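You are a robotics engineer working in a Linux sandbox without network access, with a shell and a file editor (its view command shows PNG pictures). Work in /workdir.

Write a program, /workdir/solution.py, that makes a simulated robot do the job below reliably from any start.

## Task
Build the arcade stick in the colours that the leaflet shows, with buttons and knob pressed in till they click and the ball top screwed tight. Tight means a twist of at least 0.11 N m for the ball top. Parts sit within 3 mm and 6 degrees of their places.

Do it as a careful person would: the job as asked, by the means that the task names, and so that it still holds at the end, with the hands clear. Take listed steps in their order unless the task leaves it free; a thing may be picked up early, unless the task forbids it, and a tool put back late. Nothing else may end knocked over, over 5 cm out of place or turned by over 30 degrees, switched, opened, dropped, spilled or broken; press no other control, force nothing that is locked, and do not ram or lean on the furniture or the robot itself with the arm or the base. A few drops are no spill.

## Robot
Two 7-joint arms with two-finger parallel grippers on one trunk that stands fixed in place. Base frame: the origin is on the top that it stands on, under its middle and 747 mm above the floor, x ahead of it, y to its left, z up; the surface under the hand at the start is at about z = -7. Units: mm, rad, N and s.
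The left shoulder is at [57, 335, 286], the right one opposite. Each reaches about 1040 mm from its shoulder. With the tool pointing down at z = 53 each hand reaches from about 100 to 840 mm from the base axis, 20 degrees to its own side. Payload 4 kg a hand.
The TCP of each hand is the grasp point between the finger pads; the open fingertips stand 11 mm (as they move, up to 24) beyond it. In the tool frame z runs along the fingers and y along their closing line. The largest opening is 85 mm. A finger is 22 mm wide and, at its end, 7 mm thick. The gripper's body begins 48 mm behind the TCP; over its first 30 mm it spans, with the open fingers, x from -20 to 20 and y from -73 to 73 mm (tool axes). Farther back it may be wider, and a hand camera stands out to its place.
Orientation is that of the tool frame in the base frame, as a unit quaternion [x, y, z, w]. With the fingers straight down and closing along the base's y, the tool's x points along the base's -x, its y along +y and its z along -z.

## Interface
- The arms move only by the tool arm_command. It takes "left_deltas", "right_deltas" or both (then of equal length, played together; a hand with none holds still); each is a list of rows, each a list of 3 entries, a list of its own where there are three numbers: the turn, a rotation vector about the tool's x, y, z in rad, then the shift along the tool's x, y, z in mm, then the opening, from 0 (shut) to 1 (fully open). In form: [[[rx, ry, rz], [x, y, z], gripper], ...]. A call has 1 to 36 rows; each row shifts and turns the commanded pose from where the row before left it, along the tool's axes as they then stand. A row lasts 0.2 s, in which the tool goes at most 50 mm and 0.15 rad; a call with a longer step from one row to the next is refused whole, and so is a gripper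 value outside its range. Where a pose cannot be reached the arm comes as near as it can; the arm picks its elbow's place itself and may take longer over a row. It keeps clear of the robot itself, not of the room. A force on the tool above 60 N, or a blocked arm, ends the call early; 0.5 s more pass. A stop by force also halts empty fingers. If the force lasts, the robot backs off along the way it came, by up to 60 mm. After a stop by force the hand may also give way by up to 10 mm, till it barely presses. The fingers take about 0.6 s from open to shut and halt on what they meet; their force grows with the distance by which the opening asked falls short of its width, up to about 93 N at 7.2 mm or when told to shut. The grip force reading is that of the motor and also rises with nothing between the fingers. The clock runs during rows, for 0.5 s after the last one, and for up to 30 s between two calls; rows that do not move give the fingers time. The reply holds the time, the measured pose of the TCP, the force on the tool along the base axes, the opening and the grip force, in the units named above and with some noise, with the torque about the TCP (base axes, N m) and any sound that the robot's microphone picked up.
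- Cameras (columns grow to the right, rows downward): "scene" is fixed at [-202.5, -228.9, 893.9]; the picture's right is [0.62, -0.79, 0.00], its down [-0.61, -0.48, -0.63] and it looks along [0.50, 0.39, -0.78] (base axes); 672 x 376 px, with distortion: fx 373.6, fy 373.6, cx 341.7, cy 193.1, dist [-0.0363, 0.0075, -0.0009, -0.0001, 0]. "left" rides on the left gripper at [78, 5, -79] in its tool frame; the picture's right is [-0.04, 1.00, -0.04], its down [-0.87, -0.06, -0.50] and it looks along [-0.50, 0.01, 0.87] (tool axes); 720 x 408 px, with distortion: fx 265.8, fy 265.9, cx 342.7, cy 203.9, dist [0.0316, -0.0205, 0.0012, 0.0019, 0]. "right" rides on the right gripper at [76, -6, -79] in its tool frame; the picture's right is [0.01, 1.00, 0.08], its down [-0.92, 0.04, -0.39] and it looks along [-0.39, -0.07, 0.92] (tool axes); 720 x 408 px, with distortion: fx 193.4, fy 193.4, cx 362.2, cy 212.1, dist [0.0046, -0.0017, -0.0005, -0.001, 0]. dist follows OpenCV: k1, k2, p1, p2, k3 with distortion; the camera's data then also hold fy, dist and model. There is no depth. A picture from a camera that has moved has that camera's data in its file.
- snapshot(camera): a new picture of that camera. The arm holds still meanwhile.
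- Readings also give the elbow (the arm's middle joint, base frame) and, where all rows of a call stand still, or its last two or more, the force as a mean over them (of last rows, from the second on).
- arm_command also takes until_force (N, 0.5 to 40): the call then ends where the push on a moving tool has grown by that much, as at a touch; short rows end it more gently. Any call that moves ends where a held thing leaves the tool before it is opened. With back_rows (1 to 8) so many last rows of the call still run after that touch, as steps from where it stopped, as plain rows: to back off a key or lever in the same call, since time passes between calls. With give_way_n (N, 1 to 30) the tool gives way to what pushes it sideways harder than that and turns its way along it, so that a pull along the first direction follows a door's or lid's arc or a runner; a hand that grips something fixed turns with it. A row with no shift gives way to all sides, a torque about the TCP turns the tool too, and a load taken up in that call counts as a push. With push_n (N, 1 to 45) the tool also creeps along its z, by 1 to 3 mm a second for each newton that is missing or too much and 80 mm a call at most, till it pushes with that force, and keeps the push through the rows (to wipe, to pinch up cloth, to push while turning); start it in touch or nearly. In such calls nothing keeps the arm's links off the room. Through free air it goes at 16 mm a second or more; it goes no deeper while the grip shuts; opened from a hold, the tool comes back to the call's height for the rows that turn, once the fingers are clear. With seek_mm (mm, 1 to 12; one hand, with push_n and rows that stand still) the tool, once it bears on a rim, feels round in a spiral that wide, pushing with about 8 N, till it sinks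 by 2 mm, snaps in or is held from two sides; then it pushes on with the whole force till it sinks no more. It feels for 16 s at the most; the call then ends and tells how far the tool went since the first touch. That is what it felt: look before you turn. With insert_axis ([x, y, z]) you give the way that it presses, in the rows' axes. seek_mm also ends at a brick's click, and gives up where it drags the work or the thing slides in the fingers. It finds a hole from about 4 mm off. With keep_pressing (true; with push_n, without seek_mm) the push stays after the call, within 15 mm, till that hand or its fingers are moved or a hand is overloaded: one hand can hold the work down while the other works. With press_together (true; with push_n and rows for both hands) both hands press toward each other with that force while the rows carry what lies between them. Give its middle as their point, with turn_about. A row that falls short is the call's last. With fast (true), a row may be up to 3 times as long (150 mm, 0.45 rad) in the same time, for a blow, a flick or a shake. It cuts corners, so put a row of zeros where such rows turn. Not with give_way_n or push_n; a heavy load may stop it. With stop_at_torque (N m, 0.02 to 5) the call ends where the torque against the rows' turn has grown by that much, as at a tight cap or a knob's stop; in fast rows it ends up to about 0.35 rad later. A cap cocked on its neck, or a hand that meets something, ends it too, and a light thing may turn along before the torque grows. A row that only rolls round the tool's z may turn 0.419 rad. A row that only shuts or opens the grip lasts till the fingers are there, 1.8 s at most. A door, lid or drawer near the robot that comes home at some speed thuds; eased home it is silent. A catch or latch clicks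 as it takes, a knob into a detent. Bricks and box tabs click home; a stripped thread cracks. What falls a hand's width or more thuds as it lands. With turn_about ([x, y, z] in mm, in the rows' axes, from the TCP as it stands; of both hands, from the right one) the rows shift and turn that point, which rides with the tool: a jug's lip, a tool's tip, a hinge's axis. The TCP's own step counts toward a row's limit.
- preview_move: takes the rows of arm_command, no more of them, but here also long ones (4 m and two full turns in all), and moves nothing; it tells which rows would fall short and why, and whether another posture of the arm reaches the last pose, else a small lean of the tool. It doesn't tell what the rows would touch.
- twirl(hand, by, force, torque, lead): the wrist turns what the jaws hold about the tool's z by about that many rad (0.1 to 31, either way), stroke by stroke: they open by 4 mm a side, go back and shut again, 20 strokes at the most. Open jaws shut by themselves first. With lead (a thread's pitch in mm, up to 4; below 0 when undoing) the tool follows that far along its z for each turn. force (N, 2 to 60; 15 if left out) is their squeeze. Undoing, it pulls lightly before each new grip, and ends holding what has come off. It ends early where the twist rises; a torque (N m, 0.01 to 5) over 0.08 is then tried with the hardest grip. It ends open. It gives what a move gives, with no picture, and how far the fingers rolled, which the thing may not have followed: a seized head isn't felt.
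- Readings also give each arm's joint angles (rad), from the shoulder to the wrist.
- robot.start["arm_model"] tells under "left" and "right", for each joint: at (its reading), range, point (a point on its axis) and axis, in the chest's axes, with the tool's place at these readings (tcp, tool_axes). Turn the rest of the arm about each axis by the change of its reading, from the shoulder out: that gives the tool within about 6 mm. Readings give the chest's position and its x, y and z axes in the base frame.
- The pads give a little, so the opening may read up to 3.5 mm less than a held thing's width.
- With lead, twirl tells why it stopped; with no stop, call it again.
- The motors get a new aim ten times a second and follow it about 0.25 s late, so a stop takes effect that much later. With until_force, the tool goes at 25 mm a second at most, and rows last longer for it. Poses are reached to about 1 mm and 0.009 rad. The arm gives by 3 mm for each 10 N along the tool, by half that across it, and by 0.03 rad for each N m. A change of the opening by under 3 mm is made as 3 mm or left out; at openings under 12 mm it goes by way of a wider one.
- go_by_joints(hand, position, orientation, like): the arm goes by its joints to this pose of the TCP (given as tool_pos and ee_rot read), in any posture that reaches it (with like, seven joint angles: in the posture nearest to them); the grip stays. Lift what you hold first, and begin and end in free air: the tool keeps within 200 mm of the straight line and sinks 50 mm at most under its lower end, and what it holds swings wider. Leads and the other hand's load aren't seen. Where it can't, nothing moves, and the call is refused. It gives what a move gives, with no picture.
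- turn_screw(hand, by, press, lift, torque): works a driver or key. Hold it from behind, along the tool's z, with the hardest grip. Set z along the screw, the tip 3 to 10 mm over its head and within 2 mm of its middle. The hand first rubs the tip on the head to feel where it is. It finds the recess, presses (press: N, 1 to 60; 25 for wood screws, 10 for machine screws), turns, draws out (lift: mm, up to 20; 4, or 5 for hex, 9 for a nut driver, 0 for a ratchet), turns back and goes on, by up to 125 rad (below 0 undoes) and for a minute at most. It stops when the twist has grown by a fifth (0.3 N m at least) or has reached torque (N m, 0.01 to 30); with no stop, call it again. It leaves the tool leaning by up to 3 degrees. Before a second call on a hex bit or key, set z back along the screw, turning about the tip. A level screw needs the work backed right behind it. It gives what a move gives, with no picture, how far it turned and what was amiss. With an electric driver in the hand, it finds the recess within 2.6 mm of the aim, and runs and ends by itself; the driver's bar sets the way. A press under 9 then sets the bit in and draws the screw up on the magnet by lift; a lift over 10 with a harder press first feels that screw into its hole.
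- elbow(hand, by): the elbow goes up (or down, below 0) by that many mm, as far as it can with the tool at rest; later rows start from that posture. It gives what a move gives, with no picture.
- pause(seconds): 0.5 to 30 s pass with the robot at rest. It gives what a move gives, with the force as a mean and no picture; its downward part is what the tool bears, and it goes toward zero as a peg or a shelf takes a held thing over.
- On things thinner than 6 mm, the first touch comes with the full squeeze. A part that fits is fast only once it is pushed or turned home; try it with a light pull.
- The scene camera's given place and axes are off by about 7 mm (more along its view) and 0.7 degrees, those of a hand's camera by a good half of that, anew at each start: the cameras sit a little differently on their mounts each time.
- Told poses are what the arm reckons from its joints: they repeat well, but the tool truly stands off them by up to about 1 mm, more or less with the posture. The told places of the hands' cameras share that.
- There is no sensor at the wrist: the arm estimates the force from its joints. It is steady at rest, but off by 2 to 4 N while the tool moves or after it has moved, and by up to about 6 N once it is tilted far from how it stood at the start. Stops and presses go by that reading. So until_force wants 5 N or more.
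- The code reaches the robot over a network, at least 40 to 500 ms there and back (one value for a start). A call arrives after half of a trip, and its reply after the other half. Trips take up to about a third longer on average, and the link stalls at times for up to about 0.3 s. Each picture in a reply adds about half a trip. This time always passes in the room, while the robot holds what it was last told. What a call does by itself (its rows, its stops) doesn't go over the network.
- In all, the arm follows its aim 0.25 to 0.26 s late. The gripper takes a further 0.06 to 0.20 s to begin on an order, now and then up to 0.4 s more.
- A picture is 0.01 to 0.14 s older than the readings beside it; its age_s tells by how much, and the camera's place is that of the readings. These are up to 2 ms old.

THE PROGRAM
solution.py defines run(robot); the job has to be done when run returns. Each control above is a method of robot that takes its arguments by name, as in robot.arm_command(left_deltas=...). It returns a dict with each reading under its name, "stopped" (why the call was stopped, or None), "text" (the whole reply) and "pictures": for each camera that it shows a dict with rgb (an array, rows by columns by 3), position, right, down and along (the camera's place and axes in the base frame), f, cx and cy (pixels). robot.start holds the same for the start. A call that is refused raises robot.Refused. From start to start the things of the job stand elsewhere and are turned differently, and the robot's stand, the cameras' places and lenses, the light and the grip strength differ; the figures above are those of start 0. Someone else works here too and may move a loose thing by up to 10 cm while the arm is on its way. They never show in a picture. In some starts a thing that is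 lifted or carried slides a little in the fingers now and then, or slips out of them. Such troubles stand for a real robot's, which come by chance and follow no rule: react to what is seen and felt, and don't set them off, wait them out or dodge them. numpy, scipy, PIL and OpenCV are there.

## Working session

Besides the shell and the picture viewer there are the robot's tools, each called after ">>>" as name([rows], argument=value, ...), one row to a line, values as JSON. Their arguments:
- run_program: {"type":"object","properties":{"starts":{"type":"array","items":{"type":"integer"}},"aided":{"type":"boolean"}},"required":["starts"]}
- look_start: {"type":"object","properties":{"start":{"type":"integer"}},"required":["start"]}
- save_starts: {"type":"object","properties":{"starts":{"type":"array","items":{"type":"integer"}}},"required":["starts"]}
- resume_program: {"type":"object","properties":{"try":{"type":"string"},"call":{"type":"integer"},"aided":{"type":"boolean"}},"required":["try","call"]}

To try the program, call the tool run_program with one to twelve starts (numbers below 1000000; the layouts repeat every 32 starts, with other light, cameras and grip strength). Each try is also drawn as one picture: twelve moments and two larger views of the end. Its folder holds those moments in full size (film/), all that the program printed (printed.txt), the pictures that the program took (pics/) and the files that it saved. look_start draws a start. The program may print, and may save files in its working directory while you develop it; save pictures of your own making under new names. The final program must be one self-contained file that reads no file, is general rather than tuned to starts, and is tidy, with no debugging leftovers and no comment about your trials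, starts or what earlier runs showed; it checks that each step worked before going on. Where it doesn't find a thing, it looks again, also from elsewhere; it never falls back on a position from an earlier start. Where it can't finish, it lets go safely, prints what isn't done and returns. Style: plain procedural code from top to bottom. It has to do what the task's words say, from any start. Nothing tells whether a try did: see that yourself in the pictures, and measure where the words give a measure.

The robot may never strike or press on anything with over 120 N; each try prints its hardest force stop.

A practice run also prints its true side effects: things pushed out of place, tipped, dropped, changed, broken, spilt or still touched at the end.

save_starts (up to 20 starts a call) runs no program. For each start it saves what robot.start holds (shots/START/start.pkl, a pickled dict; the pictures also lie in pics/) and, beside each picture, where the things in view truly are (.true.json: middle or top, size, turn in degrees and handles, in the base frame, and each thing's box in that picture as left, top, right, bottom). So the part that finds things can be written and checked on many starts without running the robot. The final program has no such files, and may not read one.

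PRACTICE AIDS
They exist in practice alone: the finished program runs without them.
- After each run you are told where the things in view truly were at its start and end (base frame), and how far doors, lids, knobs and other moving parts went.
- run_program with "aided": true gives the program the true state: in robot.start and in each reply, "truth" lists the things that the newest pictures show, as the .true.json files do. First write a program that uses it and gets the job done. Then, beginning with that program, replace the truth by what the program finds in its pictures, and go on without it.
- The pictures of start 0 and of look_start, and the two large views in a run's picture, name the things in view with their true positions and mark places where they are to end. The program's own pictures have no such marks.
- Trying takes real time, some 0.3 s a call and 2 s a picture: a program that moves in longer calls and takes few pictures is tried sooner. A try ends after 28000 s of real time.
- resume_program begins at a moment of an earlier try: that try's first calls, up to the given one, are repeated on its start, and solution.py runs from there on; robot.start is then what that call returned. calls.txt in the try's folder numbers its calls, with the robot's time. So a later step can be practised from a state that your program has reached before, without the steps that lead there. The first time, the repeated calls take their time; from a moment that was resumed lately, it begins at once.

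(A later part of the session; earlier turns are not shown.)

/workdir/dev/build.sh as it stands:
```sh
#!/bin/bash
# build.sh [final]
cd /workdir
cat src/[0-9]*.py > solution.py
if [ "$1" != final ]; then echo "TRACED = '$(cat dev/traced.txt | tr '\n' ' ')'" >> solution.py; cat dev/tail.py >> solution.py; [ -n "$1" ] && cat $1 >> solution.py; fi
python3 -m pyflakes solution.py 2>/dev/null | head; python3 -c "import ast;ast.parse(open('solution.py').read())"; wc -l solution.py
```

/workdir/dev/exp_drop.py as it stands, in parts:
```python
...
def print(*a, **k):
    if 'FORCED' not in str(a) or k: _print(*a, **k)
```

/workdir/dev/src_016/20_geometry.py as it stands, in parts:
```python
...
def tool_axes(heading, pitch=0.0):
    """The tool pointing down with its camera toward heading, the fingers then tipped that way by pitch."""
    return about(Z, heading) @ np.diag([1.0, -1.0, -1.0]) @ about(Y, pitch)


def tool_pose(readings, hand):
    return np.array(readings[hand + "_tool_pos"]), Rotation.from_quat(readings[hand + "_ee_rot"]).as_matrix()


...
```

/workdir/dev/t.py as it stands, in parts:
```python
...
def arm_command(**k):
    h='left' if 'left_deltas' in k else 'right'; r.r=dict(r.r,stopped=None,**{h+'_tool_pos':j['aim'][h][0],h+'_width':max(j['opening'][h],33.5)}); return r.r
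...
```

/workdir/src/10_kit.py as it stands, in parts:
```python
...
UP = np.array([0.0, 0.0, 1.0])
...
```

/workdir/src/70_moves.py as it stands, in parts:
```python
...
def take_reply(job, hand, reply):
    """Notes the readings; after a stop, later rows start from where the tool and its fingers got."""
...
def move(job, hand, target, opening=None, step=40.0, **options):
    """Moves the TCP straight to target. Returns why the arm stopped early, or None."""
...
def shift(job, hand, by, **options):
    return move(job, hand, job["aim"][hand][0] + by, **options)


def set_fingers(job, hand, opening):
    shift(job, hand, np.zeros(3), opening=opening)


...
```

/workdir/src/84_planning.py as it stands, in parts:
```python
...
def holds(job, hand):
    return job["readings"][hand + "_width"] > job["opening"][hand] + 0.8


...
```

```bash
cd /workdir && cat src/83_strays.py src/82_finding.py; cat dev/logrun.py
```

```text
# ---------------------------------------------------------------- finding a part that has gone astray

def off_case(case, spot):
    """How far a spot lies outside the outline of the case."""
    return (abs((spot - case[:3]) @ about(Z, case[3]))[:2] - CASE_HALF * case[4]).max()


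def resting(part, axis):
    part = turned(part, axis)
    return moved(part, UP * (part["floor"] - lowest(part)))


def fit_place(views, part, reach, lift=0.0):
    """The part shifted by up to reach, and up or down by up to lift, to where the views together show it best."""
    across, upward = np.linspace(-reach, reach, 9), np.unique(np.linspace(-lift, lift, 7))
    shifts = grid(across, across, upward).reshape(-1, 3)
    outlines = [project(view, silhouette(part, view["eye"]) + shifts[:, None]) for view in views]
    match, strength = np.mean([edge_support(view, outline) for view, outline in zip(views, outlines)], axis=0)
    return dict(moved(part, shifts[strength.argmax()]), match=match[strength.argmax()], strength=strength.max())


def sharpness(view, part):
    """How much stronger than any edge just inside or outside it the edge under the part's outline is, up to 1."""
    outline = silhouette(part, view["eye"])
    points = outline + unit(outline - outline.mean(axis=0)) * np.array([0, -4, -2.5, 2.5, 4])[:, None, None]
    slopes = np.sqrt(sample(view["slopes"], project(view, points)) @ [1, 0, 1] + 1e-3)
    return (slopes[0] / slopes.max(axis=0)).mean()


def judged(views, part):
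    """The part with its match marked down as far as the views are few or do not bear out its colour and size."""
    borne_out = np.mean([colour_match(view, part, part["colour"]) * sharpness(view, part) for view in views])
    return dict(part, match=part["match"] * borne_out - 0.1 / len(views) ** 2)


def gapes(case, views, hole):
    """Whether one of the views looks through the hole into the case, which is far darker than a black button."""
    for view in views:
        inside, around = project(view, on_case(case, hole + np.multiply.outer([6, 18.5], circle(12)), 1))
        if in_sight(view, around).all():
            inside, around = (sample(view["rgb"], pixels).max(axis=-1) for pixels in (inside, around))
            if inside.mean() < 0.21 * np.percentile(around, 70):
                return True
    return False


def seated(job, step):
    """The step's part as it looks in its seat before it is pressed or screwed home."""
    case = job["case"]
    part = new_part(*kind(step), case[4], on_case(case, step["spot"], LOOSE[step["shape"]]), case[Z])
    if step["shape"] == "sleeve":
        part["profile"] = np.vstack([[COLLAR_RADIUS * case[4], 0], part["profile"]])
    return part


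def is_seated(job, step, part):
    off = part["foot"] - seated(job, step)["foot"]
    return upright(part) and length(off[:2]) < (5 if step["shape"] == "washer" else 3.5) and off[Z] < 12


def plausible(job, part, taken):
    """Whether a stray part can have got to where this one is, which must be none of the taken spots."""
    spot, last = middle_of(part), job["last seen"]
    within_reach = off_area(job, spot) < 110 or (last is not None and length((spot - last["foot"])[:2]) < 160)
    return (within_reach and (off_case(job["case"], spot) < 6) == (part["floor"] > job["table"])
            and length((taken - spot)[:, :2]).min() > min(10, part["height"])
            and leeway(np.r_[spot[:2], 3][None], 0, trunk_blocks()).min() > 0)


def suspects(job, views, step, known):
    """All that may be a part of the step's kind, in a seat or in any pose elsewhere, but for known things."""
    def best_views(part):
        quality = np.array([view_quality(job, view, part["foot"][None] + UP * part["height"])[0] for view in views])
        return [views[index] for index in np.argsort(-quality)[:3] if quality[index] > 0.5]

    case, starts, found = job["case"], [], []
    holes = [place for place, shape in enumerate(HOLE_SHAPES)
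             if shape == step["shape"] and place not in job["built"] and not gapes(case, views, HOLES[place])]
    taken = np.vstack([on_case(case, [*np.delete(HOLES, holes, axis=0), SHAFT]), *map(middle_of, known)])
    for view, floor in [(view, floor) for view in views for floor in (job["table"], case[Z])]:
        model = new_part(*kind(step), case[4], UP * floor, floor)
        for spot in np.vstack([blobs(view, middle_of(model)[Z], colour) for colour in (None, step["colour"])]):
            part = moved(model, spot - middle_of(model))
            if (plausible(job, part, taken) and colour_match(view, part, step["colour"]) > 0.5
                    and all(length(part["foot"] - earlier["foot"]) > 9 for earlier in starts)):
                starts.append(part)
    axes = [UP, *leaning([90], 8)[:4]] if LYING_TILT[step["shape"]] else [UP]
    for start, shown in [(start, best_views(start)) for start in starts]:
        if shown:
            fits = [fit_place(shown, fit_place(shown, resting(start, axis), 10), 2.5, 6) for axis in axes]
            part = judged(shown, max(fits, key=lambda fit: fit["strength"]))
            if part["match"] > 0.2 and plausible(job, part, taken):
                found.append(part)
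    for spot in HOLES[holes] if step["shape"] in HOLE_SHAPES else [step["spot"]]:
        part = seated(job, dict(step, spot=spot))
        shown = best_views(part)
        if shown and not any(overlap(part, each) for each in known):
            part = judged(shown, fit_place(shown, part, 1.5))
            if part["match"] > 0.5:
                found.append(part)
    return distinct(found)


def close_views(job, part):
    """Slanting views of a part from three sides and one from above, as near as the open fingers allow."""
    middle, blocks, ways, views = middle_of(part), fixed_blocks(job, but=part), [], []
    for hand, gap in [(hand, gap) for hand in HANDS for gap in (55, 85, 130)]:
        for way in ways_to(job, hand, middle, lambda _: UP * gap, FULL_OPENING, blocks):
            sight = way["offset"] + way["axes"] @ job["eyes"][hand]
            ways.append(dict(way, sight=sight, cost=way["cost"] + gap / 40))
    eyes = middle + np.reshape([way["sight"] for way in ways], (-1, 3))
    ways = [way for way, sighted in zip(ways, in_full_view(job, part, eyes)) if sighted]
    for side in (*leaning([55], 3), UP):
        way = try_ways(job, ways, lambda way: 10 * (1 - unit(way["sight"]) @ side))
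        if way:
            views.append(look(job, way["hand"]))
            ways = [each for each in ways
                    if each["hand"] == way["hand"] and unit(each["sight"]) @ unit(way["sight"]) < 0.93]
    return views


def bore_evidence(views, part, axes):
    """For each of the axes: how clearly the views show a dark bore in the part's foot, or that there is none."""
    middle, evidence = middle_of(part), 0
    feet = middle - axes * part["height"] / 2
    for view in views:
        body = middle + (silhouette(part, view["eye"]) - middle) * 0.6
        shade = sample(view["rgb"], project(view, np.vstack([feet, body]))).max(axis=-1)
        darkness = 1 - shade[:len(feet)] / (np.median(shade[len(feet):]) + 1)
        facing = np.clip(-3 * (axes * unit(view["eye"] - feet)).sum(axis=-1) - 0.6, 0, 1)
        evidence = evidence + facing * (np.maximum(darkness, 0) - 0.45)
    return evidence


def fit_pose(views, part, expected):
    """The pose that best explains close views of a part. A pose at rest, and the expected axis, are favoured."""
    def refit(start, reach):
        fit = fit_place(views, fit_place(views, start, reach, reach), reach / 5, reach / 5)
        tilt = np.degrees(np.arccos(np.clip(fit["axis"][Z], -1, 1)))
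        at_rest = min(tilt, 180 - tilt, abs(tilt - LYING_TILT[part["shape"]])) < 1
        bore = bore_evidence(views, fit, fit["axis"][None])[0] if part["shape"] == "knob" else 0
        return dict(fit, merit=fit["strength"] * (1 + 0.03 * at_rest + 0.04 * fit["axis"] @ expected + 0.2 * bore))

    def best(fits):
        return max(fits, key=lambda fit: fit["merit"])

    if part["shape"] == "ball":
        part = refit(turned(part, UP), 8)
        hidden = expected if expected[Z] > 0.3 else UP
        axes = np.vstack([hidden, leaning(np.arange(30, 181, 5), 60)])
        evidence = np.r_[0.15, bore_evidence(views, part, axes[1:])]
        return turned(part, unit(axes[evidence > 0.8 * evidence.max()].mean(axis=0)))
    if part["shape"] == "washer":
        return best(refit(turned(part, axis), 8) for axis in (UP, *leaning([12], 6), *leaning([30, 50, 70], 12)))
    lying = LYING_TILT[part["shape"]]
    axes = [UP, *leaning([45, lying], 12)] + [-UP, *leaning([135], 8)] * (part["shape"] != "sleeve")
    fits = sorted((refit(turned(part, axis), 7) for axis in axes), key=lambda fit: -fit["merit"])[:4]
    axes = leaning([lying, 20, 32, 44, 56, 68, 105, 120, 135, 150], 36)
    return best(fits + [refit(turned(fit, axis), 2) for fit in fits for axis in axes[axes @ fit["axis"] > 0.955]])


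def searches(job, spot):
    """Sets of views in ever wider circles: around the spot if there is one, all along the case, and of the table."""
    if spot is None:
        yield job["views"]
    else:
        yield [view for turn in (-1.5, 0, 1.5) for view in look_near(job, spot, 290, turn, 0.6)]
    sides = on_case(job["case"], circle(4) * (CASE_HALF + 45), -CASE_HEIGHT)
    yield [view for side in sides for view in look_near(job, side, 270, 0, 0.25)]
    yield survey(job, 340, 0.7)
    yield survey(job, 440, -0.9)


def search(job, step):
    """The part of the step's kind that is not accounted for, with its pose, or None."""
    known = [part for part in stock(job) if part["match"] > 0.6] + job["given up"]
    last, examined = job["last seen"], []
    for views in searches(job, None if last is None else np.r_[last["foot"][:2], job["table"]]):
        if views is not job["views"]:
            for view in views:
                follow_case(job, view)
            take_stock(job, views)
            job["views"] = (job["views"] + views)[-16:]
        for suspect in suspects(job, views, step, known + examined)[:2]:
            job["last seen"] = suspect
            close = close_views(job, suspect)
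            if close:
                expected = last["axis"] if last and overlap(suspect, last) else np.zeros(3)
                examined.append(judged(close, fit_pose(close, suspect, expected)))
                if examined[-1]["match"] > 0.5:
                    return examined[-1]
        job["last seen"] = last
    return max((part for part in examined if part["match"] > 0.3), key=match_of, default=None)


def unscreened(job, spots, eyes):
    """Whether nothing large stands between each spot and its eye."""
    screens = trunk_blocks() + room_blocks(job)[1:2] + case_blocks(job["case"], job["built"])[:1]
    return leeway(np.linspace(spots, eyes, 40, axis=1)[:, 1:], 1, screens).min(axis=1) > 0


def in_full_view(job, part, eyes):
    """Whether nothing large hides the part's lower half from each of the eyes."""
    return unscreened(job, np.r_[middle_of(part)[:2], max(lowest(part), part["floor"]) + 3], eyes)


def view_quality(job, view, spots):
    """How steeply the view looks down on each spot; 0 where it does not show it."""
    pixels = project(view, spots[:, None] + 20 * circle(8) @ np.eye(2, 3))
    shown = (in_sight(view, pixels).mean(axis=1) > 0.8) & unscreened(job, spots, view["eye"])
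    return shown * unit(view["eye"] - spots)[:, Z]


def confirm_part(part, views):
    """The part as several views together show it; their parallax tells whether it stands on the rack."""
    fits = [fit_part(view, part, 8) for view in views]
    feet, matches = np.array([fit["foot"] for fit in fits]), np.array([fit["match"] for fit in fits])
    rays = np.array([view["eye"] for view in views]) - feet
    weights = np.maximum(matches, 0.01) ** 4
    options = []
    for rise, doubt in ((0, 0), (RACK_HEIGHT, 2)):
        foot = np.average(feet + rise * rays / rays[:, Z:], axis=0, weights=weights)
        options.append((np.average(length(feet + rise * rays / rays[:, Z:] - foot) ** 2, weights=weights) + doubt, foot))
    spread, foot = min(options, key=lambda option: option[0])
    return dict(part, foot=foot, match=(np.sort(matches)[-3:].sum() + 0.15) / (min(len(fits), 3) + 0.3) - spread / 100)


def find_parts(job, views):
    """All that looks like a part of the kit in these views; one thing may pass for several shapes."""
    scale, table, found = job["case"][4], job["table"], []
    for view in views:
        spots = blobs(view, table + 17)
        qualities = np.array([view_quality(job, each, spots) for each in views]) if len(spots) else np.zeros((0, 0))
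        for spot, quality in zip(spots, qualities.T):
            best_views = [views[index] for index in np.argsort(-quality)[:4] if quality[index] > 0.5]
            if any(view is each for each in best_views[:2]):
                for shape in PROFILES:
                    foot = np.r_[spot[:2], table + WASHER_PERCH * scale * (shape == "washer")]
                    part = fit_part(view, new_part(None, shape, scale, foot), 14)
                    if part["match"] > 0.4:
                        part = confirm_part(part, best_views)
                        doubt = max(0.9 - quality.max(), 0) / 2 + max(length(spot - job["case"][:3]) - 500, 0) / 1000
                        found.append(dict(part, match=part["match"] - doubt))
    return [part for shape in PROFILES for part in distinct([part for part in found if part["shape"] == shape])
            if part["match"] > 0.3]


def take_stock(job, views):
    """Replaces what is known of the loose parts wherever the views show the table well."""
    def well_shown(part):
        return any(view_quality(job, view, middle_of(part)[None])[0] > 0.8 for view in views)

    kept = [part for part in job["parts"] if not well_shown(part)]
    job["parts"] = kept + [part for part in find_parts(job, views) if not any(overlap(part, old) for old in kept)]


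def forget(job, part):
    job["parts"] = [each for each in job["parts"] if not overlap(each, part)]


def kind(item):
    return item["colour"], item["shape"]


def stock(job):
    """The parts, once the things seen are shared out among all the steps still to do."""
    kinds = [kind(step) for step in job["steps"] if step["place"] not in job["built"]]
    guises = [{kind(part): part for part in job["parts"] if overlap(part, thing)} for thing in distinct(job["parts"])]
    matches = np.array([[guise[each]["match"] if each in guise else 0 for guise in guises] for each in kinds])
    rows, columns = linear_sum_assignment(np.maximum(matches - 0.45, 0), maximize=True)
    return [guises[j][kinds[i]] for i, j in zip(rows, columns) if matches[i, j] > 0.45]


import re
def nums(s): return np.array([float(x) for x in re.findall(r'-?\d+\.?\d*(?:e-?\d+)?',s)])
def parse_part(s,scale,floor=-np.inf):
    m=re.match(r'<(\w+) (\w+) \[([^\]]*)\] (-?[\d.]+)(?: tilt (-?\d+) az (-?\d+))?>',s)
    p=new_part(m[1],m[2],scale,nums(m[3]),floor);p['match']=float(m[4])
    if m[5]: t,a=np.radians([float(m[5]),float(m[6])]);p['axis']=np.array([np.sin(t)*np.cos(a),np.sin(t)*np.sin(a),np.cos(t)])
    return p
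class Log:
    def __init__(s,d):
        s.d=d;s.L=open(f'runs/{d}/log.txt').read().split('\n');st=int(d.split('start')[1])
        P=sorted((p for p in os.listdir(f'runs/{d}/pics') if p.endswith('.png') and not p.startswith('000_')),key=lambda p:int(p.split('_')[0]))
        s.snaps={};s.trims={};k=0;w={'l':85,'r':85};s.pos={}
        for i,l in enumerate(s.L):
            t=l.split()
            if len(t)>2 and t[0][0]=='#':
                if t[1]=='snap':
                    if k<len(P): assert t[2] in P[k]; s.snaps[i]=(P[k],t[2],w[t[2][0]])
                    k+=1
                elif 'w' in t: w[t[2]]=float(t[t.index('w')+1])
            if '> calibrate_camera' in l: h=t[-1]
            if '< calibrate ' in l: x=nums(l);s.case=x[:5];s.trims[h]=x[5:11]
        
        if os.path.exists(f'runs/{d}/rec.pkl') and not d.startswith('016'): s.calls,s.states=pickle.load(open(f'runs/{d}/rec.pkl','rb'));S=s.calls[0][2]
        else: S=pickle.load(open(f'shots/{st}/start.pkl','rb'))
        s.S=S;s.mount={}
        for h in HANDS:
            v=make_view(S['pictures'][h],S,h);t,R=v['tool'];s.mount[h]=((v['eye']-t)@R,v['axes']@R)
        s.table=s.case[2]-50*s.case[4]
    def view(s,i):
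        f,h,w=s.snaps[i];p=json.load(open(f'runs/{s.d}/pics/{f[:-4]}.json'));p['rgb']=cv2.imread(f'runs/{s.d}/pics/{f}')[:,:,::-1]
        A=np.array([p['right'],p['down'],p['along']]);R=Rotation.from_matrix(A.T@s.mount[h][1]);t=np.array(p['position'])-R.as_matrix()@s.mount[h][0]
        v=make_view(p,{h+'_tool_pos':t,h+'_ee_rot':R.as_quat(),h+'_width':w},h);v['n']=i
        return trimmed(v,s.trims[h])
    def job(s,i):
        n=int([l for l in s.L[:i+1] if l.strip().startswith('#')][-1].split()[0][1:])
        return dict([x for x in s.states if x[1]<=n+1][-1][2],readings=[c[2] for c in s.calls[:n+1] if 'left_tool_pos' in c[2]][-1],trail={h:[] for h in HANDS},views=[])
    def before(s,i,n): return [s.view(j) for j in [j for j in s.snaps if j<i][-n:]]
    def find(s,pat): return [i for i,l in enumerate(s.L) if pat in l]
    def parts(s,i): return [parse_part(m,s.case[4]) for m in re.findall(r'<\w+ \w+ \[[^>]*>',s.L[i])]
    def poses(s):
        for i in s.find('> fit_pose'):
            if '< fit_pose' in s.L[i+2]: yield i,s.L[i].split(']')[0].count('view'),s.parts(i)[0],s.parts(i+2)[0],float(s.L[i+1].split()[1])
    def step(s,i): return re.search(r'place=(\w+)',s.L[[j for j in s.find('> do_step') if j<i][-1]])[1]
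def pose_row(g,i,n,fit,text,size=130):
    V=g.before(i,n);ims=[crop(v,middle_of(fit),32,size,silhouette(fit,v['eye'])) for v in V]+[np.zeros((size,size,3),np.uint8)]*(4-n)
    return label(np.hstack(ims),text)
```

```bash
cd /workdir && ls runs | tail -8; sed -n 1318,1345p runs/020_start45/log.txt | cut -c1-260; echo; sed -n 1424,1445p runs/020_start45/log.txt | cut -c1-260
```

```text
018_start146
019_start146
020_start40
020_start42
020_start43
020_start45
020_start46
020_start48
    > fit_pose [view, view, view, view] <black washer [451.74 138.39 -8.34] 0.96> [0. 0. 0.]
    JUDGED 0.95
    < fit_pose <black washer [452.14 138.79 -8.87] 0.97>
  < search <black washer [452.14 138.79 -8.87] 0.95>
  > bring {place=washer colour=black shape=washer} [<black washer [452.14 138.79 -8.87] 0.95>]
    #805 go_by r  [451.6, 139.1, 116.2] F [0.3, 0.6, 0.6] w 19.6 T -0.01 t 2169.3  
    > pick {hand=right cost=1.64 pitch=0.00 heading=3.14 part=<black washer [452.14 138.79 -8.87] 0.95> width=37.50 shallow=3.50 sighted=True}
      #806 snap right
      #807 arm_c r  [452.8, 138.5, 46.6] F [0.8, -0.5, 1.2] w 49.6 T 0.15 t 2171.1  
      #808 arm_c r {until_force=8} [451.4, 138.3, 12.7] F [0.2, -0.8, 0.9] w 49.6 T 0.26 t 2173.3  
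      #809 arm_c r  [452.3, 139.2, 16.7] F [0.3, -0.4, 5.9] w 30.8 T 0.1 t 2174.8  
      !! pick Setback('the fingers did not close on the part')
    !! bring Setback('the fingers did not close on the part')
  > back_off 
    #810 arm_c r  [452.2, 139.0, 16.6] F [0.4, -0.6, 0.3] w 42.8 T 0.12 t 2176.5  
    #811 arm_c r  [450.6, 138.1, 161.8] F [0.5, -1.0, 0.7] w 42.8 T 0.17 t 2179.0  
    #812 arm_c r  [451.0, 138.2, 162.3] F [1.1, -1.1, 0.6] w 85.3 T 0.09 t 2180.4  
  #813 go_by r  [282.5, 252.4, 124.7] F [0.4, -0.9, 0.8] w 85.3 T 0.17 t 2184.9  
  #814 snap right
  > follow_case view
  < follow_case True
  #815 arm_c r  [283.0, 252.4, 117.3] F [1.4, 0.0, 0.2] w 20.4 T 0.23 t 2187.0  
  #816 arm_c r {until_force=7} [282.6, 252.9, 73.6] F [-0.9, -0.5, 1.1] w 20.4 T 0.33 t 2195.2  
  #817 arm_c r  [282.6, 251.7, 136.2] F [0.5, -0.5, 0.2] w 20.4 T 0.11 t 2196.5  
  > search {place=washer colour=black shape=washer}
    #818 go_by r  [355.2, 197.3, 153.7] F [0.0, -0.2, 0.1] w 20.4 T 0.2 t 2206.8  
    #819 snap right
    #820 go_by r  [386.9, 77.4, 168.4] F [0.9, 0.7, 0.6] w 20.4 T 0.09 t 2213.5  

    > fit_pose [view, view, view, view] <black washer [452.83 138.76 -8.34] 0.96> [0. 0. 0.]
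    JUDGED 0.95
    < fit_pose <black washer [452.83 138.76 -8.87] 0.97>
  < search <black washer [452.83 138.76 -8.87] 0.95>
  > bring {place=washer colour=black shape=washer} [<black washer [452.83 138.76 -8.87] 0.95>]
    #865 go_by r  [452.6, 138.9, 116.4] F [0.7, -0.6, 0.5] w 20.0 T 0.05 t 2384.9  
    > pick {hand=right cost=1.64 pitch=0.00 heading=3.14 part=<black washer [452.83 138.76 -8.87] 0.95> width=37.50 shallow=3.50 sighted=True}
      #866 snap right
      #867 arm_c r  [453.3, 139.0, 46.2] F [0.6, -0.2, 1.1] w 50.0 T 0.13 t 2386.9  
      #868 arm_c r {until_force=8} [451.5, 138.3, 12.6] F [0.6, -0.3, 0.8] w 50.0 T 0.29 t 2389.1  
      #869 arm_c r  [452.3, 139.8, 16.8] F [0.9, -0.1, 1.6] w 30.8 T 0.16 t 2390.4  stopped in row 1 (right hand): the force on the tool passed its limit at 60 N (the readings are from after the stop)
      !! pick Setback('the fingers did not close on the part')
    !! bring Setback('the fingers did not close on the part')
  > back_off 
    #870 arm_c r  [452.3, 139.3, 16.6] F [0.8, -0.3, 1.1] w 43.3 T 0.14 t 2391.7  
    #871 arm_c r  [451.7, 139.2, 161.6] F [1.0, 0.2, -0.1] w 42.8 T 0.11 t 2394.2  
    #872 arm_c r  [451.8, 139.3, 161.3] F [0.9, 0.2, 0.2] w 85.3 T 0.11 t 2395.7  
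  #873 go_by r  [282.2, 253.3, 124.2] F [0.1, -0.6, 1.3] w 85.3 T 0.14 t 2400.2  
  #874 snap right
  > follow_case view
  < follow_case True
  #875 arm_c r  [282.1, 252.4, 116.1] F [0.7, 0.0, -0.2] w 20.0 T 0.16 t 2402.3  
```

```bash
cd /workdir && grep -n "def finger_reach" -A45 src/*.py | head -80; grep -n "def grip_point" -B22 -A22 src/20_geometry.py | head -90; cat dev/resume.sh; cat dev/tail.py
```

```text
32-    return np.array([np.r_[np.sin(tilt) * way, np.cos(tilt)] for tilt in np.radians(degrees) for way in circle(count)])
33-
34-
35-def grid(*ranges):
36-    """All combinations of the given coordinates; the last axis runs over the coordinates."""
37-    return np.stack(np.meshgrid(*ranges, indexing="ij"), axis=-1)
38-
39-
40-def tool_axes(heading, pitch=0.0):
41-    """The tool pointing down with its camera toward heading, the fingers then tipped that way by pitch."""
42-    return about(Z, heading) @ np.diag([1.0, -1.0, -1.0]) @ about(Y, pitch)
43-
44-
45-def tool_pose(readings, hand):
46-    return np.array(readings[hand + "_tool_pos"]), Rotation.from_quat(readings[hand + "_ee_rot"]).as_matrix()
47-
48-
49-def tip_reach(opening):
50-    """How far the fingertips stand beyond the TCP."""
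51-    return min(24.0, np.sqrt(57.2 ** 2 - (opening / 2 - 4.9) ** 2) - 32)
52-
53-
54:def grip_point(pitch, aside=0.0, shallow=0.0):
55-    """The point between the pads that holds a part; it keeps close to their lowest corner."""
56-    across = np.clip(aside - 5 * np.sin(2 * pitch), -7, 7)
57-    return np.stack(np.broadcast_arrays(across, 0.0, tip_reach(0) - 5 + shallow), axis=-1)
58-
59-
60-def touch_point(pitch):
61-    """The point of the shut fingertips that meets a level face first."""
62-    return np.stack(np.broadcast_arrays(-FINGER_HALF_WIDTH * np.sign(pitch), 0.0, tip_reach(0)), axis=-1)
63-
64-
65-def gripper_boxes(opening):
66-    """The fingers, their links and the gripper's body as (x range, y range, z range) in the tool frame."""
67-    half, tip = opening / 2, tip_reach(opening)
68-    boxes = []
69-    for side in (-1, 1):
70-        boxes += [((-11, 11), (side * half, side * (half + 7.5)), (tip - 8, tip)),
71-                  ((-11, 11), (side * half, side * (half + 13)), (tip - 38, tip - 8)),
72-                  ((-19, 19), (side * (half - 4), side * (half + 32)), (-50, tip - 38))]
73-    return boxes + [((-20, 20), (-73, 73), (-90, -45)), ((-38, 38), (-42, 42), (-145, -58))]
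74-
75-
76-def make_view(picture, readings, hand):
#!/bin/bash
# resume.sh RUN CALL EXPFILE : builds a solution that takes up the recorded job at that call and runs exp(job)
cd /workdir
python3 - "$@" > /tmp/resume_tail.py <<'P'
import sys,pickle,base64
run,n=sys.argv[1],int(sys.argv[2])
calls,states=pickle.load(open(f'runs/{run}/rec.pkl','rb'))
job=[s for s in states if s[1]<=n+1][-1][2]
print(f'''
import pickle, base64
def _run(robot):
    job = pickle.loads(base64.b64decode({base64.b64encode(pickle.dumps(job))!r}))
    r = robot.pause(seconds=0.5)
    job.update(robot=robot, readings=r, views=[], trail={{h: [] for h in HANDS}})
    exp(job)
''');print(open(sys.argv[3]).read())
P
dev/build.sh /tmp/resume_tail.py

# ======== dev only ========
_run = run
import time as _time, resource as _res; _T0 = _time.time()
def _fmt(x, d=0):
    if isinstance(x, dict):
        if 'robot' in x: return 'job'
        if 'profile' in x: return '<%s %s %s %.2f%s>' % (x['colour'], x['shape'], _fmt(x['foot']), x.get('match', 0), '' if x['axis'][2] > .9999 else ' tilt %d az %d' % (np.degrees(np.arccos(np.clip(x['axis'][2], -1, 1))), np.degrees(np.arctan2(x['axis'][1], x['axis'][0]))))
        if 'slopes' in x: return 'view%s' % x.get('n', '')
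        return '{' + ' '.join(f'{k}={_fmt(v, d+1)}' for k, v in x.items() if k not in ('axes', 'offset', 'joints', 'spot')) + '}'
    if isinstance(x, np.ndarray):
        return np.array2string(x, precision=2, suppress_small=True, max_line_width=999).replace('  ', ' ') if x.size <= 8 else 'arr'
    if isinstance(x, (list, tuple)):
        return '[' + ', '.join(_fmt(v, d+1) for v in x) + ']' if len(x) <= 4 or all(isinstance(v, str) for v in x) else f'list{len(x)}' + (_fmt(x[:3]) if isinstance(x[0], dict) and 'profile' in x[0] else '')
    if isinstance(x, float): return f'{x:.2f}'
    return str(x)
class _Rec:
    def __init__(s, robot):
        s.r = robot; s.start = robot.start; s.Refused = robot.Refused; s.calls = [('start', {}, robot.start)]
    def __getattr__(s, name):
        def call(**k):
            if _time.time() - _T0 > globals().get('LIMIT', 3000): raise TimeoutError('dev time limit')
            try: r = getattr(s.r, name)(**k)
            except s.Refused as e:
                print('   !refused', name, e, file=_LOG); raise
            s.calls.append((name, k, {a: b for a, b in r.items() if a not in ('pictures', 'text', 'truth')}))
            if name != 'snapshot':
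                h = k.get('hand') or ('left' if 'left_deltas' in k else 'right')
                o = {a: b for a, b in k.items() if a not in ('hand', 'position', 'like', 'orientation') and 'deltas' not in a}
                if h + '_tool_pos' in r:
                    print('  ' * _DEPTH[0] + f'#{len(s.calls)-1}', name[:5], h[0], _fmt(o) if o else '', r[h + '_tool_pos'], 'F', r[h + '_force'], 'w', r[h + '_width'], 'T', r[h + '_wrist_torque'][2], 't', r['t'], r.get('heard') or '', (r['stopped'] or '').replace('the force on the tool changed by as much as was asked', 'TOUCH').split('; the commanded')[0], file=_LOG, flush=True)
            else: print('  ' * _DEPTH[0] + f'#{len(s.calls)-1} snap', k['camera'], file=_LOG)
            return r
        return call
_DEPTH = [0]; _STATES = []; _POSES = []; _REC = []
def _trace(name):
    f = globals()[name]
    def g(*a, **k):
        import copy
        print('  ' * _DEPTH[0] + '>', name, ' '.join(_fmt(x) for x in a if _fmt(x) != 'job'), file=_LOG)
        _DEPTH[0] += 1
        try: r = f(*a, **k)
        except Exception as e:
            print('  ' * _DEPTH[0] + '!!', name, repr(e), file=_LOG); raise
        finally:
            _DEPTH[0] -= 1
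            if a and isinstance(a[0], dict) and 'robot' in a[0] and name != 'follow_case':
                _STATES.append((name, len(a[0]['robot'].calls), copy.deepcopy({k: v for k, v in a[0].items() if k not in ('robot', 'views', 'readings', 'trail')})))
        if name == 'fit_pose': _POSES.append((_REC[0].calls.__len__(), len(a[0]), a[1], a[2], r)); print('  ' * _DEPTH[0] + 'JUDGED %.2f' % judged(a[0], r)['match'], file=_LOG)
        if r is not None: print('  ' * _DEPTH[0] + '<', name, _fmt(r), file=_LOG)
        return r
    globals()[name] = g
for _n in TRACED.split():
    if _n in globals(): _trace(_n)
def run(robot):
    global _LOG
    import traceback, pickle, time
    _LOG = open('log.txt', 'w'); rec = _Rec(robot); t = time.time(); _REC.append(rec)
    try: _run(rec)
    except Exception:
        traceback.print_exc(file=_LOG); print('CRASH', traceback.format_exc()[-300:])
    print('real', time.time() - t, 'cpu', time.process_time(), 'MB', _res.getrusage(0).ru_maxrss // 1024, file=_LOG); _LOG.close()
    pickle.dump(_POSES, open('poses.pkl', 'wb'))
    pickle.dump((rec.calls, _STATES), open('rec.pkl', 'wb'))
```

```bash
cd /workdir && for s in 40 42 43 46 48; do echo == $s; grep -n "> pick.*washer" -A6 runs/020_start$s/log.txt | grep -v snap | cut -c1-215 | tail -n +7 | head -21; done
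```

```text
== 40
== 42
--
1610:    > pick {hand=left cost=1.77 pitch=0.00 heading=5.04 part=<black washer [ 232.46 -188.55  40.33] 0.70> width=37.42 shallow=3.50 sighted=True}
1612-      #1006 arm_c l  [232.7, -188.9, 96.0] F [0.5, 1.3, -0.9] w 49.3 T -0.02 t 2585.5  
1613-      #1007 arm_c l {until_force=8} [232.0, -188.2, 62.6] F [-0.1, 0.2, 1.4] w 49.3 T 0.1 t 2587.4  
1614-      #1008 arm_c l  [232.7, -189.5, 66.9] F [1.4, 0.7, 7.6] w 29.2 T 0.14 t 2588.6  
1615-      !! pick Setback('the fingers did not close on the part')
1616-    !! bring Setback('the fingers did not close on the part')
--
1663:    > pick {hand=left cost=1.77 pitch=0.00 heading=5.04 part=<black washer [ 232.79 -188.98  40.33] 0.70> width=37.42 shallow=3.50 sighted=True}
1665-      #1036 arm_c l  [232.1, -188.5, 96.3] F [0.4, 1.1, 0.6] w 49.3 T -0.06 t 2668.1  
1666-      #1037 arm_c l {until_force=8} [232.8, -188.6, 62.6] F [-0.3, 0.9, 1.1] w 49.3 T 0.01 t 2670.0  
1667-      #1038 arm_c l  [233.3, -189.3, 66.3] F [0.2, 1.0, 7.1] w 31.7 T -0.09 t 2671.2  
1668-      !! pick Setback('the fingers did not close on the part')
1669-    !! bring Setback('the fingers did not close on the part')
--
1716:    > pick {hand=left cost=1.77 pitch=0.00 heading=5.04 part=<black washer [ 233.32 -189.32  40.33] 0.70> width=37.42 shallow=3.50 sighted=True}
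1718-      #1066 arm_c l  [233.2, -189.1, 96.0] F [-0.2, 0.7, -1.1] w 49.3 T 0.02 t 2748.9  
1719-      #1067 arm_c l {until_force=8} [233.8, -188.8, 62.3] F [-1.4, 0.4, 1.9] w 49.3 T 0.07 t 2750.8  
1720-      #1068 arm_c l  [233.9, -190.3, 66.5] F [-1.5, 0.6, 7.3] w 31.7 T -0.17 t 2751.9  
1721-      !! pick Setback('the fingers did not close on the part')
1722-    !! bring Setback('the fingers did not close on the part')
== 43
--
1361:    > pick {hand=right cost=1.65 pitch=-0.14 heading=1.30 part=<black washer [390.75 175.09 53.07] 0.54> width=36.32 shallow=0.00 sighted=True}
1363-      #827 arm_c r  [391.0, 176.9, 103.1] F [-1.7, -1.1, -0.1] w 48.4 T 0.13 t 2219.2  
1364-      #828 arm_c r {until_force=8} [390.9, 176.9, 73.9] F [-1.9, 0.7, 0.3] w 48.8 T 0.2 t 2221.1  
1365-      #829 arm_c r  [390.9, 177.0, 74.2] F [-2.3, 0.8, 0.0] w 36.0 T 0.2 t 2222.3  
1366-      #830 arm_c r  [391.1, 176.4, 173.8] F [-2.5, 1.7, 0.7] w 36.0 T 0.06 t 2224.0  
1367-    > put_in right {place=washer colour=black shape=washer} -0.14
== 46
--
1567:    > pick {hand=right cost=1.44 pitch=0.00 heading=8.71 part=<black washer [ 413.36 -121.78  -2.2 ] 0.89> width=37.52 shallow=3.50 sighted=True}
1569-      #891 arm_c r  [413.5, -121.8, 53.1] F [-0.5, -1.0, 0.0] w 50.0 T 0.11 t 2499.4  
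1570-      #892 arm_c r {until_force=8} [412.5, -122.6, 18.9] F [-0.1, -1.6, 1.5] w 49.7 T 0.1 t 2501.6  
1571-      #893 arm_c r  [413.1, -123.1, 22.6] F [-0.4, -0.9, 3.1] w 35.6 T 0.03 t 2502.8  stopped in row 1 (right hand): the force on the tool passed its limit at 60 N (the readings are from after the stop)
1572-      #894 arm_c r  [412.9, -123.6, 121.7] F [-0.4, -1.0, -0.3] w 31.6 T 0.04 t 2504.7  
1573-      !! pick Setback('the part did not come up')
--
1623:    > pick {hand=right cost=1.44 pitch=0.00 heading=8.71 part=<black washer [ 412.85 -122.26  -2.2 ] 0.89> width=37.52 shallow=3.50 sighted=True}
1625-      #924 arm_c r  [412.9, -122.5, 52.9] F [0.2, -2.1, 0.5] w 50.0 T 0.06 t 2604.7  
1626-      #925 arm_c r {until_force=8} [412.8, -122.4, 19.4] F [-0.4, -2.0, 0.2] w 50.0 T 0.09 t 2606.8  
1627-      #926 arm_c r  [414.1, -122.2, 23.3] F [-1.2, -1.1, 9.9] w 28.9 T 0.27 t 2608.2  
1628-      !! pick Setback('the fingers did not close on the part')
1629-    !! bring Setback('the fingers did not close on the part')
--
1677:    > pick {hand=right cost=1.44 pitch=0.00 heading=8.71 part=<black washer [ 413.16 -122.81  -2.87] 0.91> width=37.52 shallow=3.50 sighted=True}
1679-      #955 arm_c r  [412.8, -123.3, 52.0] F [-0.6, -0.8, 0.7] w 50.0 T -0.05 t 2716.0  
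1680-      #956 arm_c r {until_force=8} [413.3, -122.2, 20.2] F [-0.1, -0.9, 1.1] w 50.0 T 0.02 t 2718.1  
1681-      #957 arm_c r  [413.9, -122.0, 23.4] F [-0.1, -2.2, 7.0] w 30.0 T 0.17 t 2719.5  
1682-      !! pick Setback('the fingers did not close on the part')
1683-    !! bring Setback('the fingers did not close on the part')
== 48
--
1359:    > pick {hand=left cost=7.08 pitch=0.00 heading=-0.01 part=<black washer [ 380.77 -171.17  51.51] 0.37 tilt 11 az -120> width=38.95 shallow=0.00 sighted=True}
1361-      #813 arm_c l  [380.4, -171.3, 101.6] F [-0.8, -1.1, -2.9] w 50.7 T 0.04 t 2335.2  
1362-      #814 arm_c l {until_force=8} [380.8, -171.6, 73.9] F [-0.9, 1.2, 0.7] w 50.7 T 0.04 t 2337.2  
1363-      #815 arm_c l  [380.0, -172.6, 77.1] F [-0.1, 0.2, -0.3] w 32.5 T -0.03 t 2339.9  stopped in row 1 (left hand): the held thing left the tool
1364-      !! pick Setback('the fingers did not close on the part')
1365-    !! bring Setback('the fingers did not close on the part')
--
1411:    > pick {hand=left cost=6.98 pitch=0.14 heading=-0.01 part=<black washer [ 376.96 -175.53  50.97] 0.50 tilt 11 az 180> width=38.95 shallow=3.50 sighted=True}
1413-      #842 arm_c l  [375.5, -176.0, 105.6] F [-1.0, -0.3, -1.2] w 50.7 T -0.01 t 2431.3  
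1414-      #843 arm_c l {until_force=8} [375.8, -176.5, 72.4] F [-0.6, 0.8, 1.1] w 50.4 T 0.23 t 2433.6  
1415-      #844 arm_c l  [376.0, -174.9, 76.7] F [-2.4, 4.7, 7.8] w 32.0 T 0.11 t 2435.5  
1416-      !! pick Setback('the fingers did not close on the part')
1417-    !! bring Setback('the fingers did not close on the part')
--
1463:    > pick {hand=left cost=6.66 pitch=0.14 heading=-0.01 part=<black washer [ 377.73 -178.89  50.97] 0.60 tilt 11 az 180> width=38.95 shallow=3.50 sighted=True}
1465-      #871 arm_c l  [375.8, -179.0, 104.9] F [0.1, 0.5, -2.1] w 51.5 T 0.1 t 2527.2  
1466-      #872 arm_c l {until_force=8} [375.6, -179.2, 72.1] F [-0.2, -0.5, -0.2] w 51.5 T 0.09 t 2529.5  
1467-      #873 arm_c l  [375.4, -178.8, 74.2] F [-1.6, 1.3, 4.4] w 38.7 T -0.04 t 2531.1  
1468-      #874 arm_c l  [375.6, -179.1, 172.3] F [-0.4, -0.8, -2.2] w 38.7 T -0.07 t 2533.0  
1469-    > put_in left {place=washer colour=black shape=washer} 0.14
```

```bash
cd /workdir && cat > dev/exp_flat.py <<'E'
def exp(job):
    h = 'right'; job['aim'][h] = tool_pose(job['readings'], h); job['aim'][h] = (job['aim'][h][0], tool_axes(np.pi, 0.0)); job['opening'][h] = 49.5
    def z(): return job['readings'][h + '_tool_pos'][2]
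    def note(*a): print(*a, file=_LOG)
    xy = np.array([452.2, 138.8])
    def finish_try(zt):
        w0 = job['readings'][h + '_width']
        shift(job, h, UP * 25, step=12); ok = holds(job, h); note('RESULT', ok, w0, job['readings'][h + '_width'])
        if ok: move(job, h, np.r_[xy, zt + 4], step=12)
        set_fingers(job, h, 46)
    for d in (2.5, 2.0, 1.5, 1.0, 0.5):
        move(job, h, np.r_[xy, 18], opening=46)
        shift(job, h, -UP * 10, step=0.8, until_force=6); zt = z(); note('TOUCH', zt, 'd', d)
        goal = zt + d
        for _ in range(3):
            if abs(z() - goal) > 0.2: shift(job, h, UP * (goal - z()))
        set_fingers(job, h, 31)
        finish_try(zt)
    for p in (3, 6):
        move(job, h, np.r_[xy, 15], opening=46); note('PUSH', p)
        rows = [[[0, 0, 0], [0, 0, 0], o / 85] for o in (46, 46, 46, 46, 43, 40, 37, 34, 31, 31)]
        take_reply(job, h, job['robot'].arm_command(right_deltas=rows, push_n=p)); job['opening'][h] = 31; job['aim'][h] = (tool_pose(job['readings'], h)[0], job['aim'][h][1])
        finish_try(zt)
E
dev/resume.sh 020_start45 807 dev/exp_flat.py
```

```text
1799 solution.py
```

>>> resume_program(try="020_start45", call=807)

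```text
start 45: the program ran to its end; ended at 2237 s after 47 calls; force stops 0; side effects: none; picture: runs/021_start45/film.png
truly, at the start (base frame, mm): arcade stick case middle [303.0, 163.0, 37.0], turned -88.0 degrees; shaft sleeve middle [118.0, 60.0, 6.0], turned -133.0 degrees; dust washer middle [414.0, -128.0, 12.0], turned 79.0 degrees; large red button middle [262.0, 485.0, 6.0], turned -110.0 degrees; large blue button middle [164.0, 351.0, 6.0], turned -122.0 degrees; large green button middle [401.0, 368.0, 6.0], turned -106.0 degrees; large yellow button middle [314.0, 358.0, 6.0], turned -18.0 degrees; large yellow button middle [419.0, 442.0, 6.0], turned -98.0 degrees; large green button middle [413.0, 591.0, 6.0], turned -106.0 degrees; large blue button middle [464.0, 158.0, 6.0], turned 24.0 degrees; large red button middle [116.0, 461.0, 6.0], turned -122.0 degrees; small orange button middle [123.0, -7.0, 4.0], turned -147.0 degrees; small black button middle [94.0, 186.0, 4.0], turned -15.0 degrees; small black button middle [223.0, -18.0, 4.0], turned 82.0 degrees; small black button middle [465.0, 35.0, 4.0], turned -3.0 degrees; small black button middle [324.0, -18.0, 4.0], turned 0.0 degrees
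truly, at the end (base frame, mm): arcade stick case middle [303.0, 163.0, 37.0], turned -88.0 degrees; shaft sleeve middle [256.0, 291.0, 55.0], turned 124.0 degrees; large red button middle [305.0, 167.0, 35.0], turned 156.0 degrees; large green button middle [436.0, 293.0, 6.0], turned -105.0 degrees; large yellow button middle [267.0, 166.0, 35.0], turned -97.0 degrees; large yellow button middle [317.0, 58.0, 35.0], turned -78.0 degrees; large green button middle [322.0, 95.0, 35.0], turned -60.0 degrees; large blue button middle [321.0, 131.0, 36.0], turned 141.0 degrees; small orange button middle [368.0, 227.0, 37.0], turned 107.0 degrees; small black button middle [373.0, 89.0, 37.0], turned -34.0 degrees; small black button middle [371.0, 158.0, 37.0], turned 80.0 degrees; small black button middle [372.0, 123.0, 37.0], turned 68.0 degrees; small black button middle [369.0, 192.0, 37.0], turned -3.0 degrees; small orange button middle [375.0, 54.0, 37.0], turned 95.0 degrees; volume knob middle [366.0, 278.0, 52.0], turned -25.0 degrees; ball top middle [135.0, -148.0, 8.0], turned 177.0 degrees
```

```bash
cd /workdir && cut -c1-170 runs/021_start45/log.txt
```

```text
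#1 pause r {seconds=0.50} [452.3, 138.0, 46.1] F [0.7, 0.1, 1.5] w 49.1 T 0.29 t 2162.3  
#2 arm_c r  [451.6, 138.8, 18.1] F [1.4, -0.2, -0.4] w 46.3 T 0.0 t 2163.9  
#3 arm_c r {until_force=6} [451.8, 139.4, 13.0] F [0.2, 0.0, 1.6] w 46.3 T 0.11 t 2167.1  stopped in row 11 (right hand): TOUCH
TOUCH 13.0 d 2.5
#4 arm_c r  [451.7, 139.5, 15.0] F [0.3, -0.5, 0.0] w 46.3 T -0.06 t 2168.2  
#5 arm_c r  [451.6, 139.4, 16.3] F [0.2, 0.3, -0.6] w 46.3 T -0.1 t 2169.2  
#6 arm_c r  [451.8, 139.3, 15.2] F [1.5, -0.1, -0.5] w 46.3 T 0.0 t 2170.3  
#7 arm_c r  [451.8, 139.3, 15.2] F [1.5, -0.1, -0.5] w 31.2 T 0.0 t 2171.6  
#8 arm_c r  [451.9, 140.0, 40.5] F [0.4, -0.5, 0.7] w 31.2 T -0.05 t 2173.1  
RESULT False 31.2 31.2
#9 arm_c r  [451.4, 138.7, 39.9] F [0.5, 0.2, 1.0] w 46.3 T 0.11 t 2174.4  
#10 arm_c r  [452.2, 138.7, 18.2] F [0.3, -1.5, 1.2] w 46.3 T 0.14 t 2175.4  
#11 arm_c r {until_force=6} [452.4, 138.9, 13.2] F [0.8, -0.8, 0.5] w 46.3 T 0.28 t 2178.8  stopped in row 12 (right hand): TOUCH
TOUCH 13.2 d 2.0
#12 arm_c r  [451.9, 139.0, 15.2] F [1.2, -0.2, 0.3] w 46.3 T 0.11 t 2179.9  
#13 arm_c r  [451.9, 138.9, 15.0] F [1.1, -0.1, 0.4] w 31.2 T 0.11 t 2181.2  
#14 arm_c r  [452.0, 138.7, 40.0] F [1.3, -0.4, 0.7] w 31.2 T 0.06 t 2182.6  
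RESULT False 31.2 31.2
#15 arm_c r  [452.0, 138.7, 40.2] F [1.3, -0.3, 0.7] w 46.3 T 0.06 t 2184.3  
#16 arm_c r  [452.3, 138.7, 18.1] F [1.1, -0.2, 0.6] w 46.3 T 0.09 t 2185.4  
#17 arm_c r {until_force=6} [452.3, 138.7, 13.2] F [1.0, 0.0, 1.5] w 46.3 T 0.29 t 2188.8  stopped in row 12 (right hand): TOUCH
TOUCH 13.2 d 1.5
#18 arm_c r  [452.4, 138.6, 13.8] F [1.3, -0.3, 1.5] w 46.3 T 0.24 t 2189.9  
#19 arm_c r  [452.0, 138.5, 15.1] F [1.4, -0.3, 1.0] w 46.3 T 0.16 t 2191.0  
#20 arm_c r  [452.0, 138.5, 15.2] F [1.4, -0.3, 0.9] w 46.3 T 0.15 t 2192.1  
#21 arm_c r  [452.0, 138.5, 15.1] F [1.4, -0.3, 0.9] w 31.2 T 0.16 t 2193.4  
#22 arm_c r  [452.0, 138.9, 40.2] F [-0.7, -0.1, 0.8] w 31.2 T -0.01 t 2194.9  
RESULT False 31.2 31.2
#23 arm_c r  [452.0, 138.8, 39.9] F [-0.7, -0.1, 0.8] w 46.3 T -0.01 t 2196.1  
#24 arm_c r  [451.6, 138.5, 18.0] F [1.2, -1.7, 1.0] w 46.3 T 0.15 t 2197.2  
#25 arm_c r {until_force=6} [451.8, 139.2, 13.3] F [0.6, -0.8, 1.6] w 46.3 T 0.17 t 2200.6  stopped in row 12 (right hand): TOUCH
TOUCH 13.3 d 1.0
#26 arm_c r  [451.6, 139.3, 14.0] F [0.3, -1.2, 1.0] w 46.3 T 0.11 t 2201.6  
#27 arm_c r  [451.7, 139.3, 14.0] F [0.4, -1.2, 1.0] w 46.3 T 0.11 t 2202.8  
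#28 arm_c r  [451.7, 139.3, 14.0] F [0.4, -1.2, 1.0] w 46.3 T 0.11 t 2204.0  
#29 arm_c r  [452.5, 138.7, 14.9] F [1.0, -0.2, 0.9] w 31.2 T 0.09 t 2205.4  
#30 arm_c r  [451.6, 139.0, 39.3] F [0.0, -0.3, 1.2] w 31.2 T -0.06 t 2207.0  
RESULT False 31.2 31.2
#31 arm_c r  [451.5, 139.1, 39.0] F [-0.1, -0.3, 1.3] w 46.3 T -0.06 t 2208.3  
#32 arm_c r  [453.3, 138.5, 18.1] F [1.1, -0.6, 1.6] w 46.3 T 0.15 t 2209.3  
#33 arm_c r {until_force=6} [452.7, 138.5, 13.0] F [0.5, -0.8, 2.4] w 46.3 T 0.28 t 2212.3  stopped in row 11 (right hand): TOUCH
TOUCH 13.0 d 0.5
#34 arm_c r  [452.4, 138.1, 13.0] F [0.6, -0.6, 2.4] w 46.3 T 0.19 t 2213.6  
#35 arm_c r  [452.3, 138.0, 14.1] F [2.1, -0.5, 1.5] w 46.3 T 0.18 t 2214.7  
#36 arm_c r  [452.2, 137.9, 12.9] F [1.7, -0.2, 2.1] w 46.3 T 0.19 t 2215.8  
#37 arm_c r  [452.3, 138.6, 14.8] F [1.2, 0.3, 4.0] w 31.2 T 0.05 t 2217.0  
#38 arm_c r  [452.8, 138.2, 38.4] F [1.4, -0.7, -0.1] w 31.2 T 0.02 t 2218.5  
RESULT False 31.2 31.2
#39 arm_c r  [452.7, 138.2, 38.0] F [1.4, -0.8, -0.1] w 46.3 T 0.01 t 2219.8  
#40 arm_c r  [452.6, 139.4, 15.8] F [1.0, -0.5, 0.8] w 46.3 T 0.12 t 2221.6  
PUSH 3
#41 arm_c r {push_n=3} [452.5, 138.9, 15.1] F [2.2, -1.0, 2.6] w 28.8 T 0.17 t 2225.1  
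#42 arm_c r  [451.3, 138.4, 37.5] F [0.8, -1.3, 1.3] w 31.6 T 0.11 t 2227.3  
RESULT False 28.8 31.6
#43 arm_c r  [451.5, 138.6, 37.8] F [0.9, -1.3, 1.3] w 46.8 T 0.1 t 2228.8  
#44 arm_c r  [451.5, 138.4, 12.8] F [1.2, 0.7, 2.8] w 46.8 T 0.18 t 2230.0  
PUSH 6
#45 arm_c r {push_n=6} [451.7, 138.9, 14.8] F [0.8, 1.1, 4.3] w 31.6 T 0.13 t 2233.6  
#46 arm_c r  [451.0, 138.6, 37.9] F [1.4, -0.8, 0.0] w 31.6 T -0.04 t 2235.1  
RESULT False 31.6 31.6
#47 arm_c r  [451.2, 138.6, 38.0] F [1.5, -0.7, 0.1] w 46.3 T -0.03 t 2236.6  
real 39.89324593544006 cpu 1.237759367 MB 92
```

```bash
cd /workdir && grep -h -o '"name": "dust washer"[^}]*}' shots/*/pics/*.true.json shots/*/*.true.json 2>/dev/null | head -3; python3 - <<'E'
import json,glob
n=0
for f in glob.glob('shots/*/**/*.true.json',recursive=True):
    d=json.load(open(f))
    L=d if isinstance(d,list) else d.get('things',d)
    for t in L:
        if 'washer' in str(t): print(f,t); n+=1
    if n>2: break
E
ls runs/021_start45 runs/021_start45/film
```

```text
"name": "dust washer", "centre": [422.0, -87.0, 14.0], "size": [38.0, 38.0, 2.0], "yaw": 97.0, "tilt": 0, "foot_top_z": [13.0, 15.0]}
"name": "dust washer", "centre": [422.0, -87.0, 14.0], "size": [38.0, 38.0, 2.0], "yaw": 97.0, "tilt": 0, "foot_top_z": [13.0, 15.0], "box": [324, 182, 343, 200]}
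"name": "dust washer", "centre": [422.0, -87.0, 14.0], "size": [38.0, 38.0, 2.0], "yaw": 97.0, "tilt": 0, "foot_top_z": [13.0, 15.0], "box": [432, 225, 446, 237]}
shots/3/pics/000_scene.true.json {'name': 'dust washer', 'centre': [384.0, -286.0, 14.0], 'size': [37.0, 37.0, 2.0], 'yaw': -105.0, 'tilt': 0, 'foot_top_z': [13.0, 15.0], 'box': [463, 230, 481, 245]}
shots/3/pics/000_right.true.json {'name': 'dust washer', 'centre': [384.0, -286.0, 14.0], 'size': [37.0, 37.0, 2.0], 'yaw': -105.0, 'tilt': 0, 'foot_top_z': [13.0, 15.0], 'box': [314, 8, 347, 47]}
shots/3/pics/000_left.true.json {'name': 'dust washer', 'centre': [384.0, -286.0, 14.0], 'size': [37.0, 37.0, 2.0], 'yaw': -105.0, 'tilt': 0, 'foot_top_z': [13.0, 15.0], 'box': [26, 36, 59, 73]}
runs/021_start45:
calls.txt
film
film.png
log.txt
poses.pkl
printed.txt
rec.pkl
solution.py

runs/021_start45/film:
00_0s.png
01_55s.png
02_108s.png
03_209s.png
04_332s.png
05_526s.png
06_736s.png
07_964s.png
08_1190s.png
09_1476s.png
10_1829s.png
11_2237s.png
```

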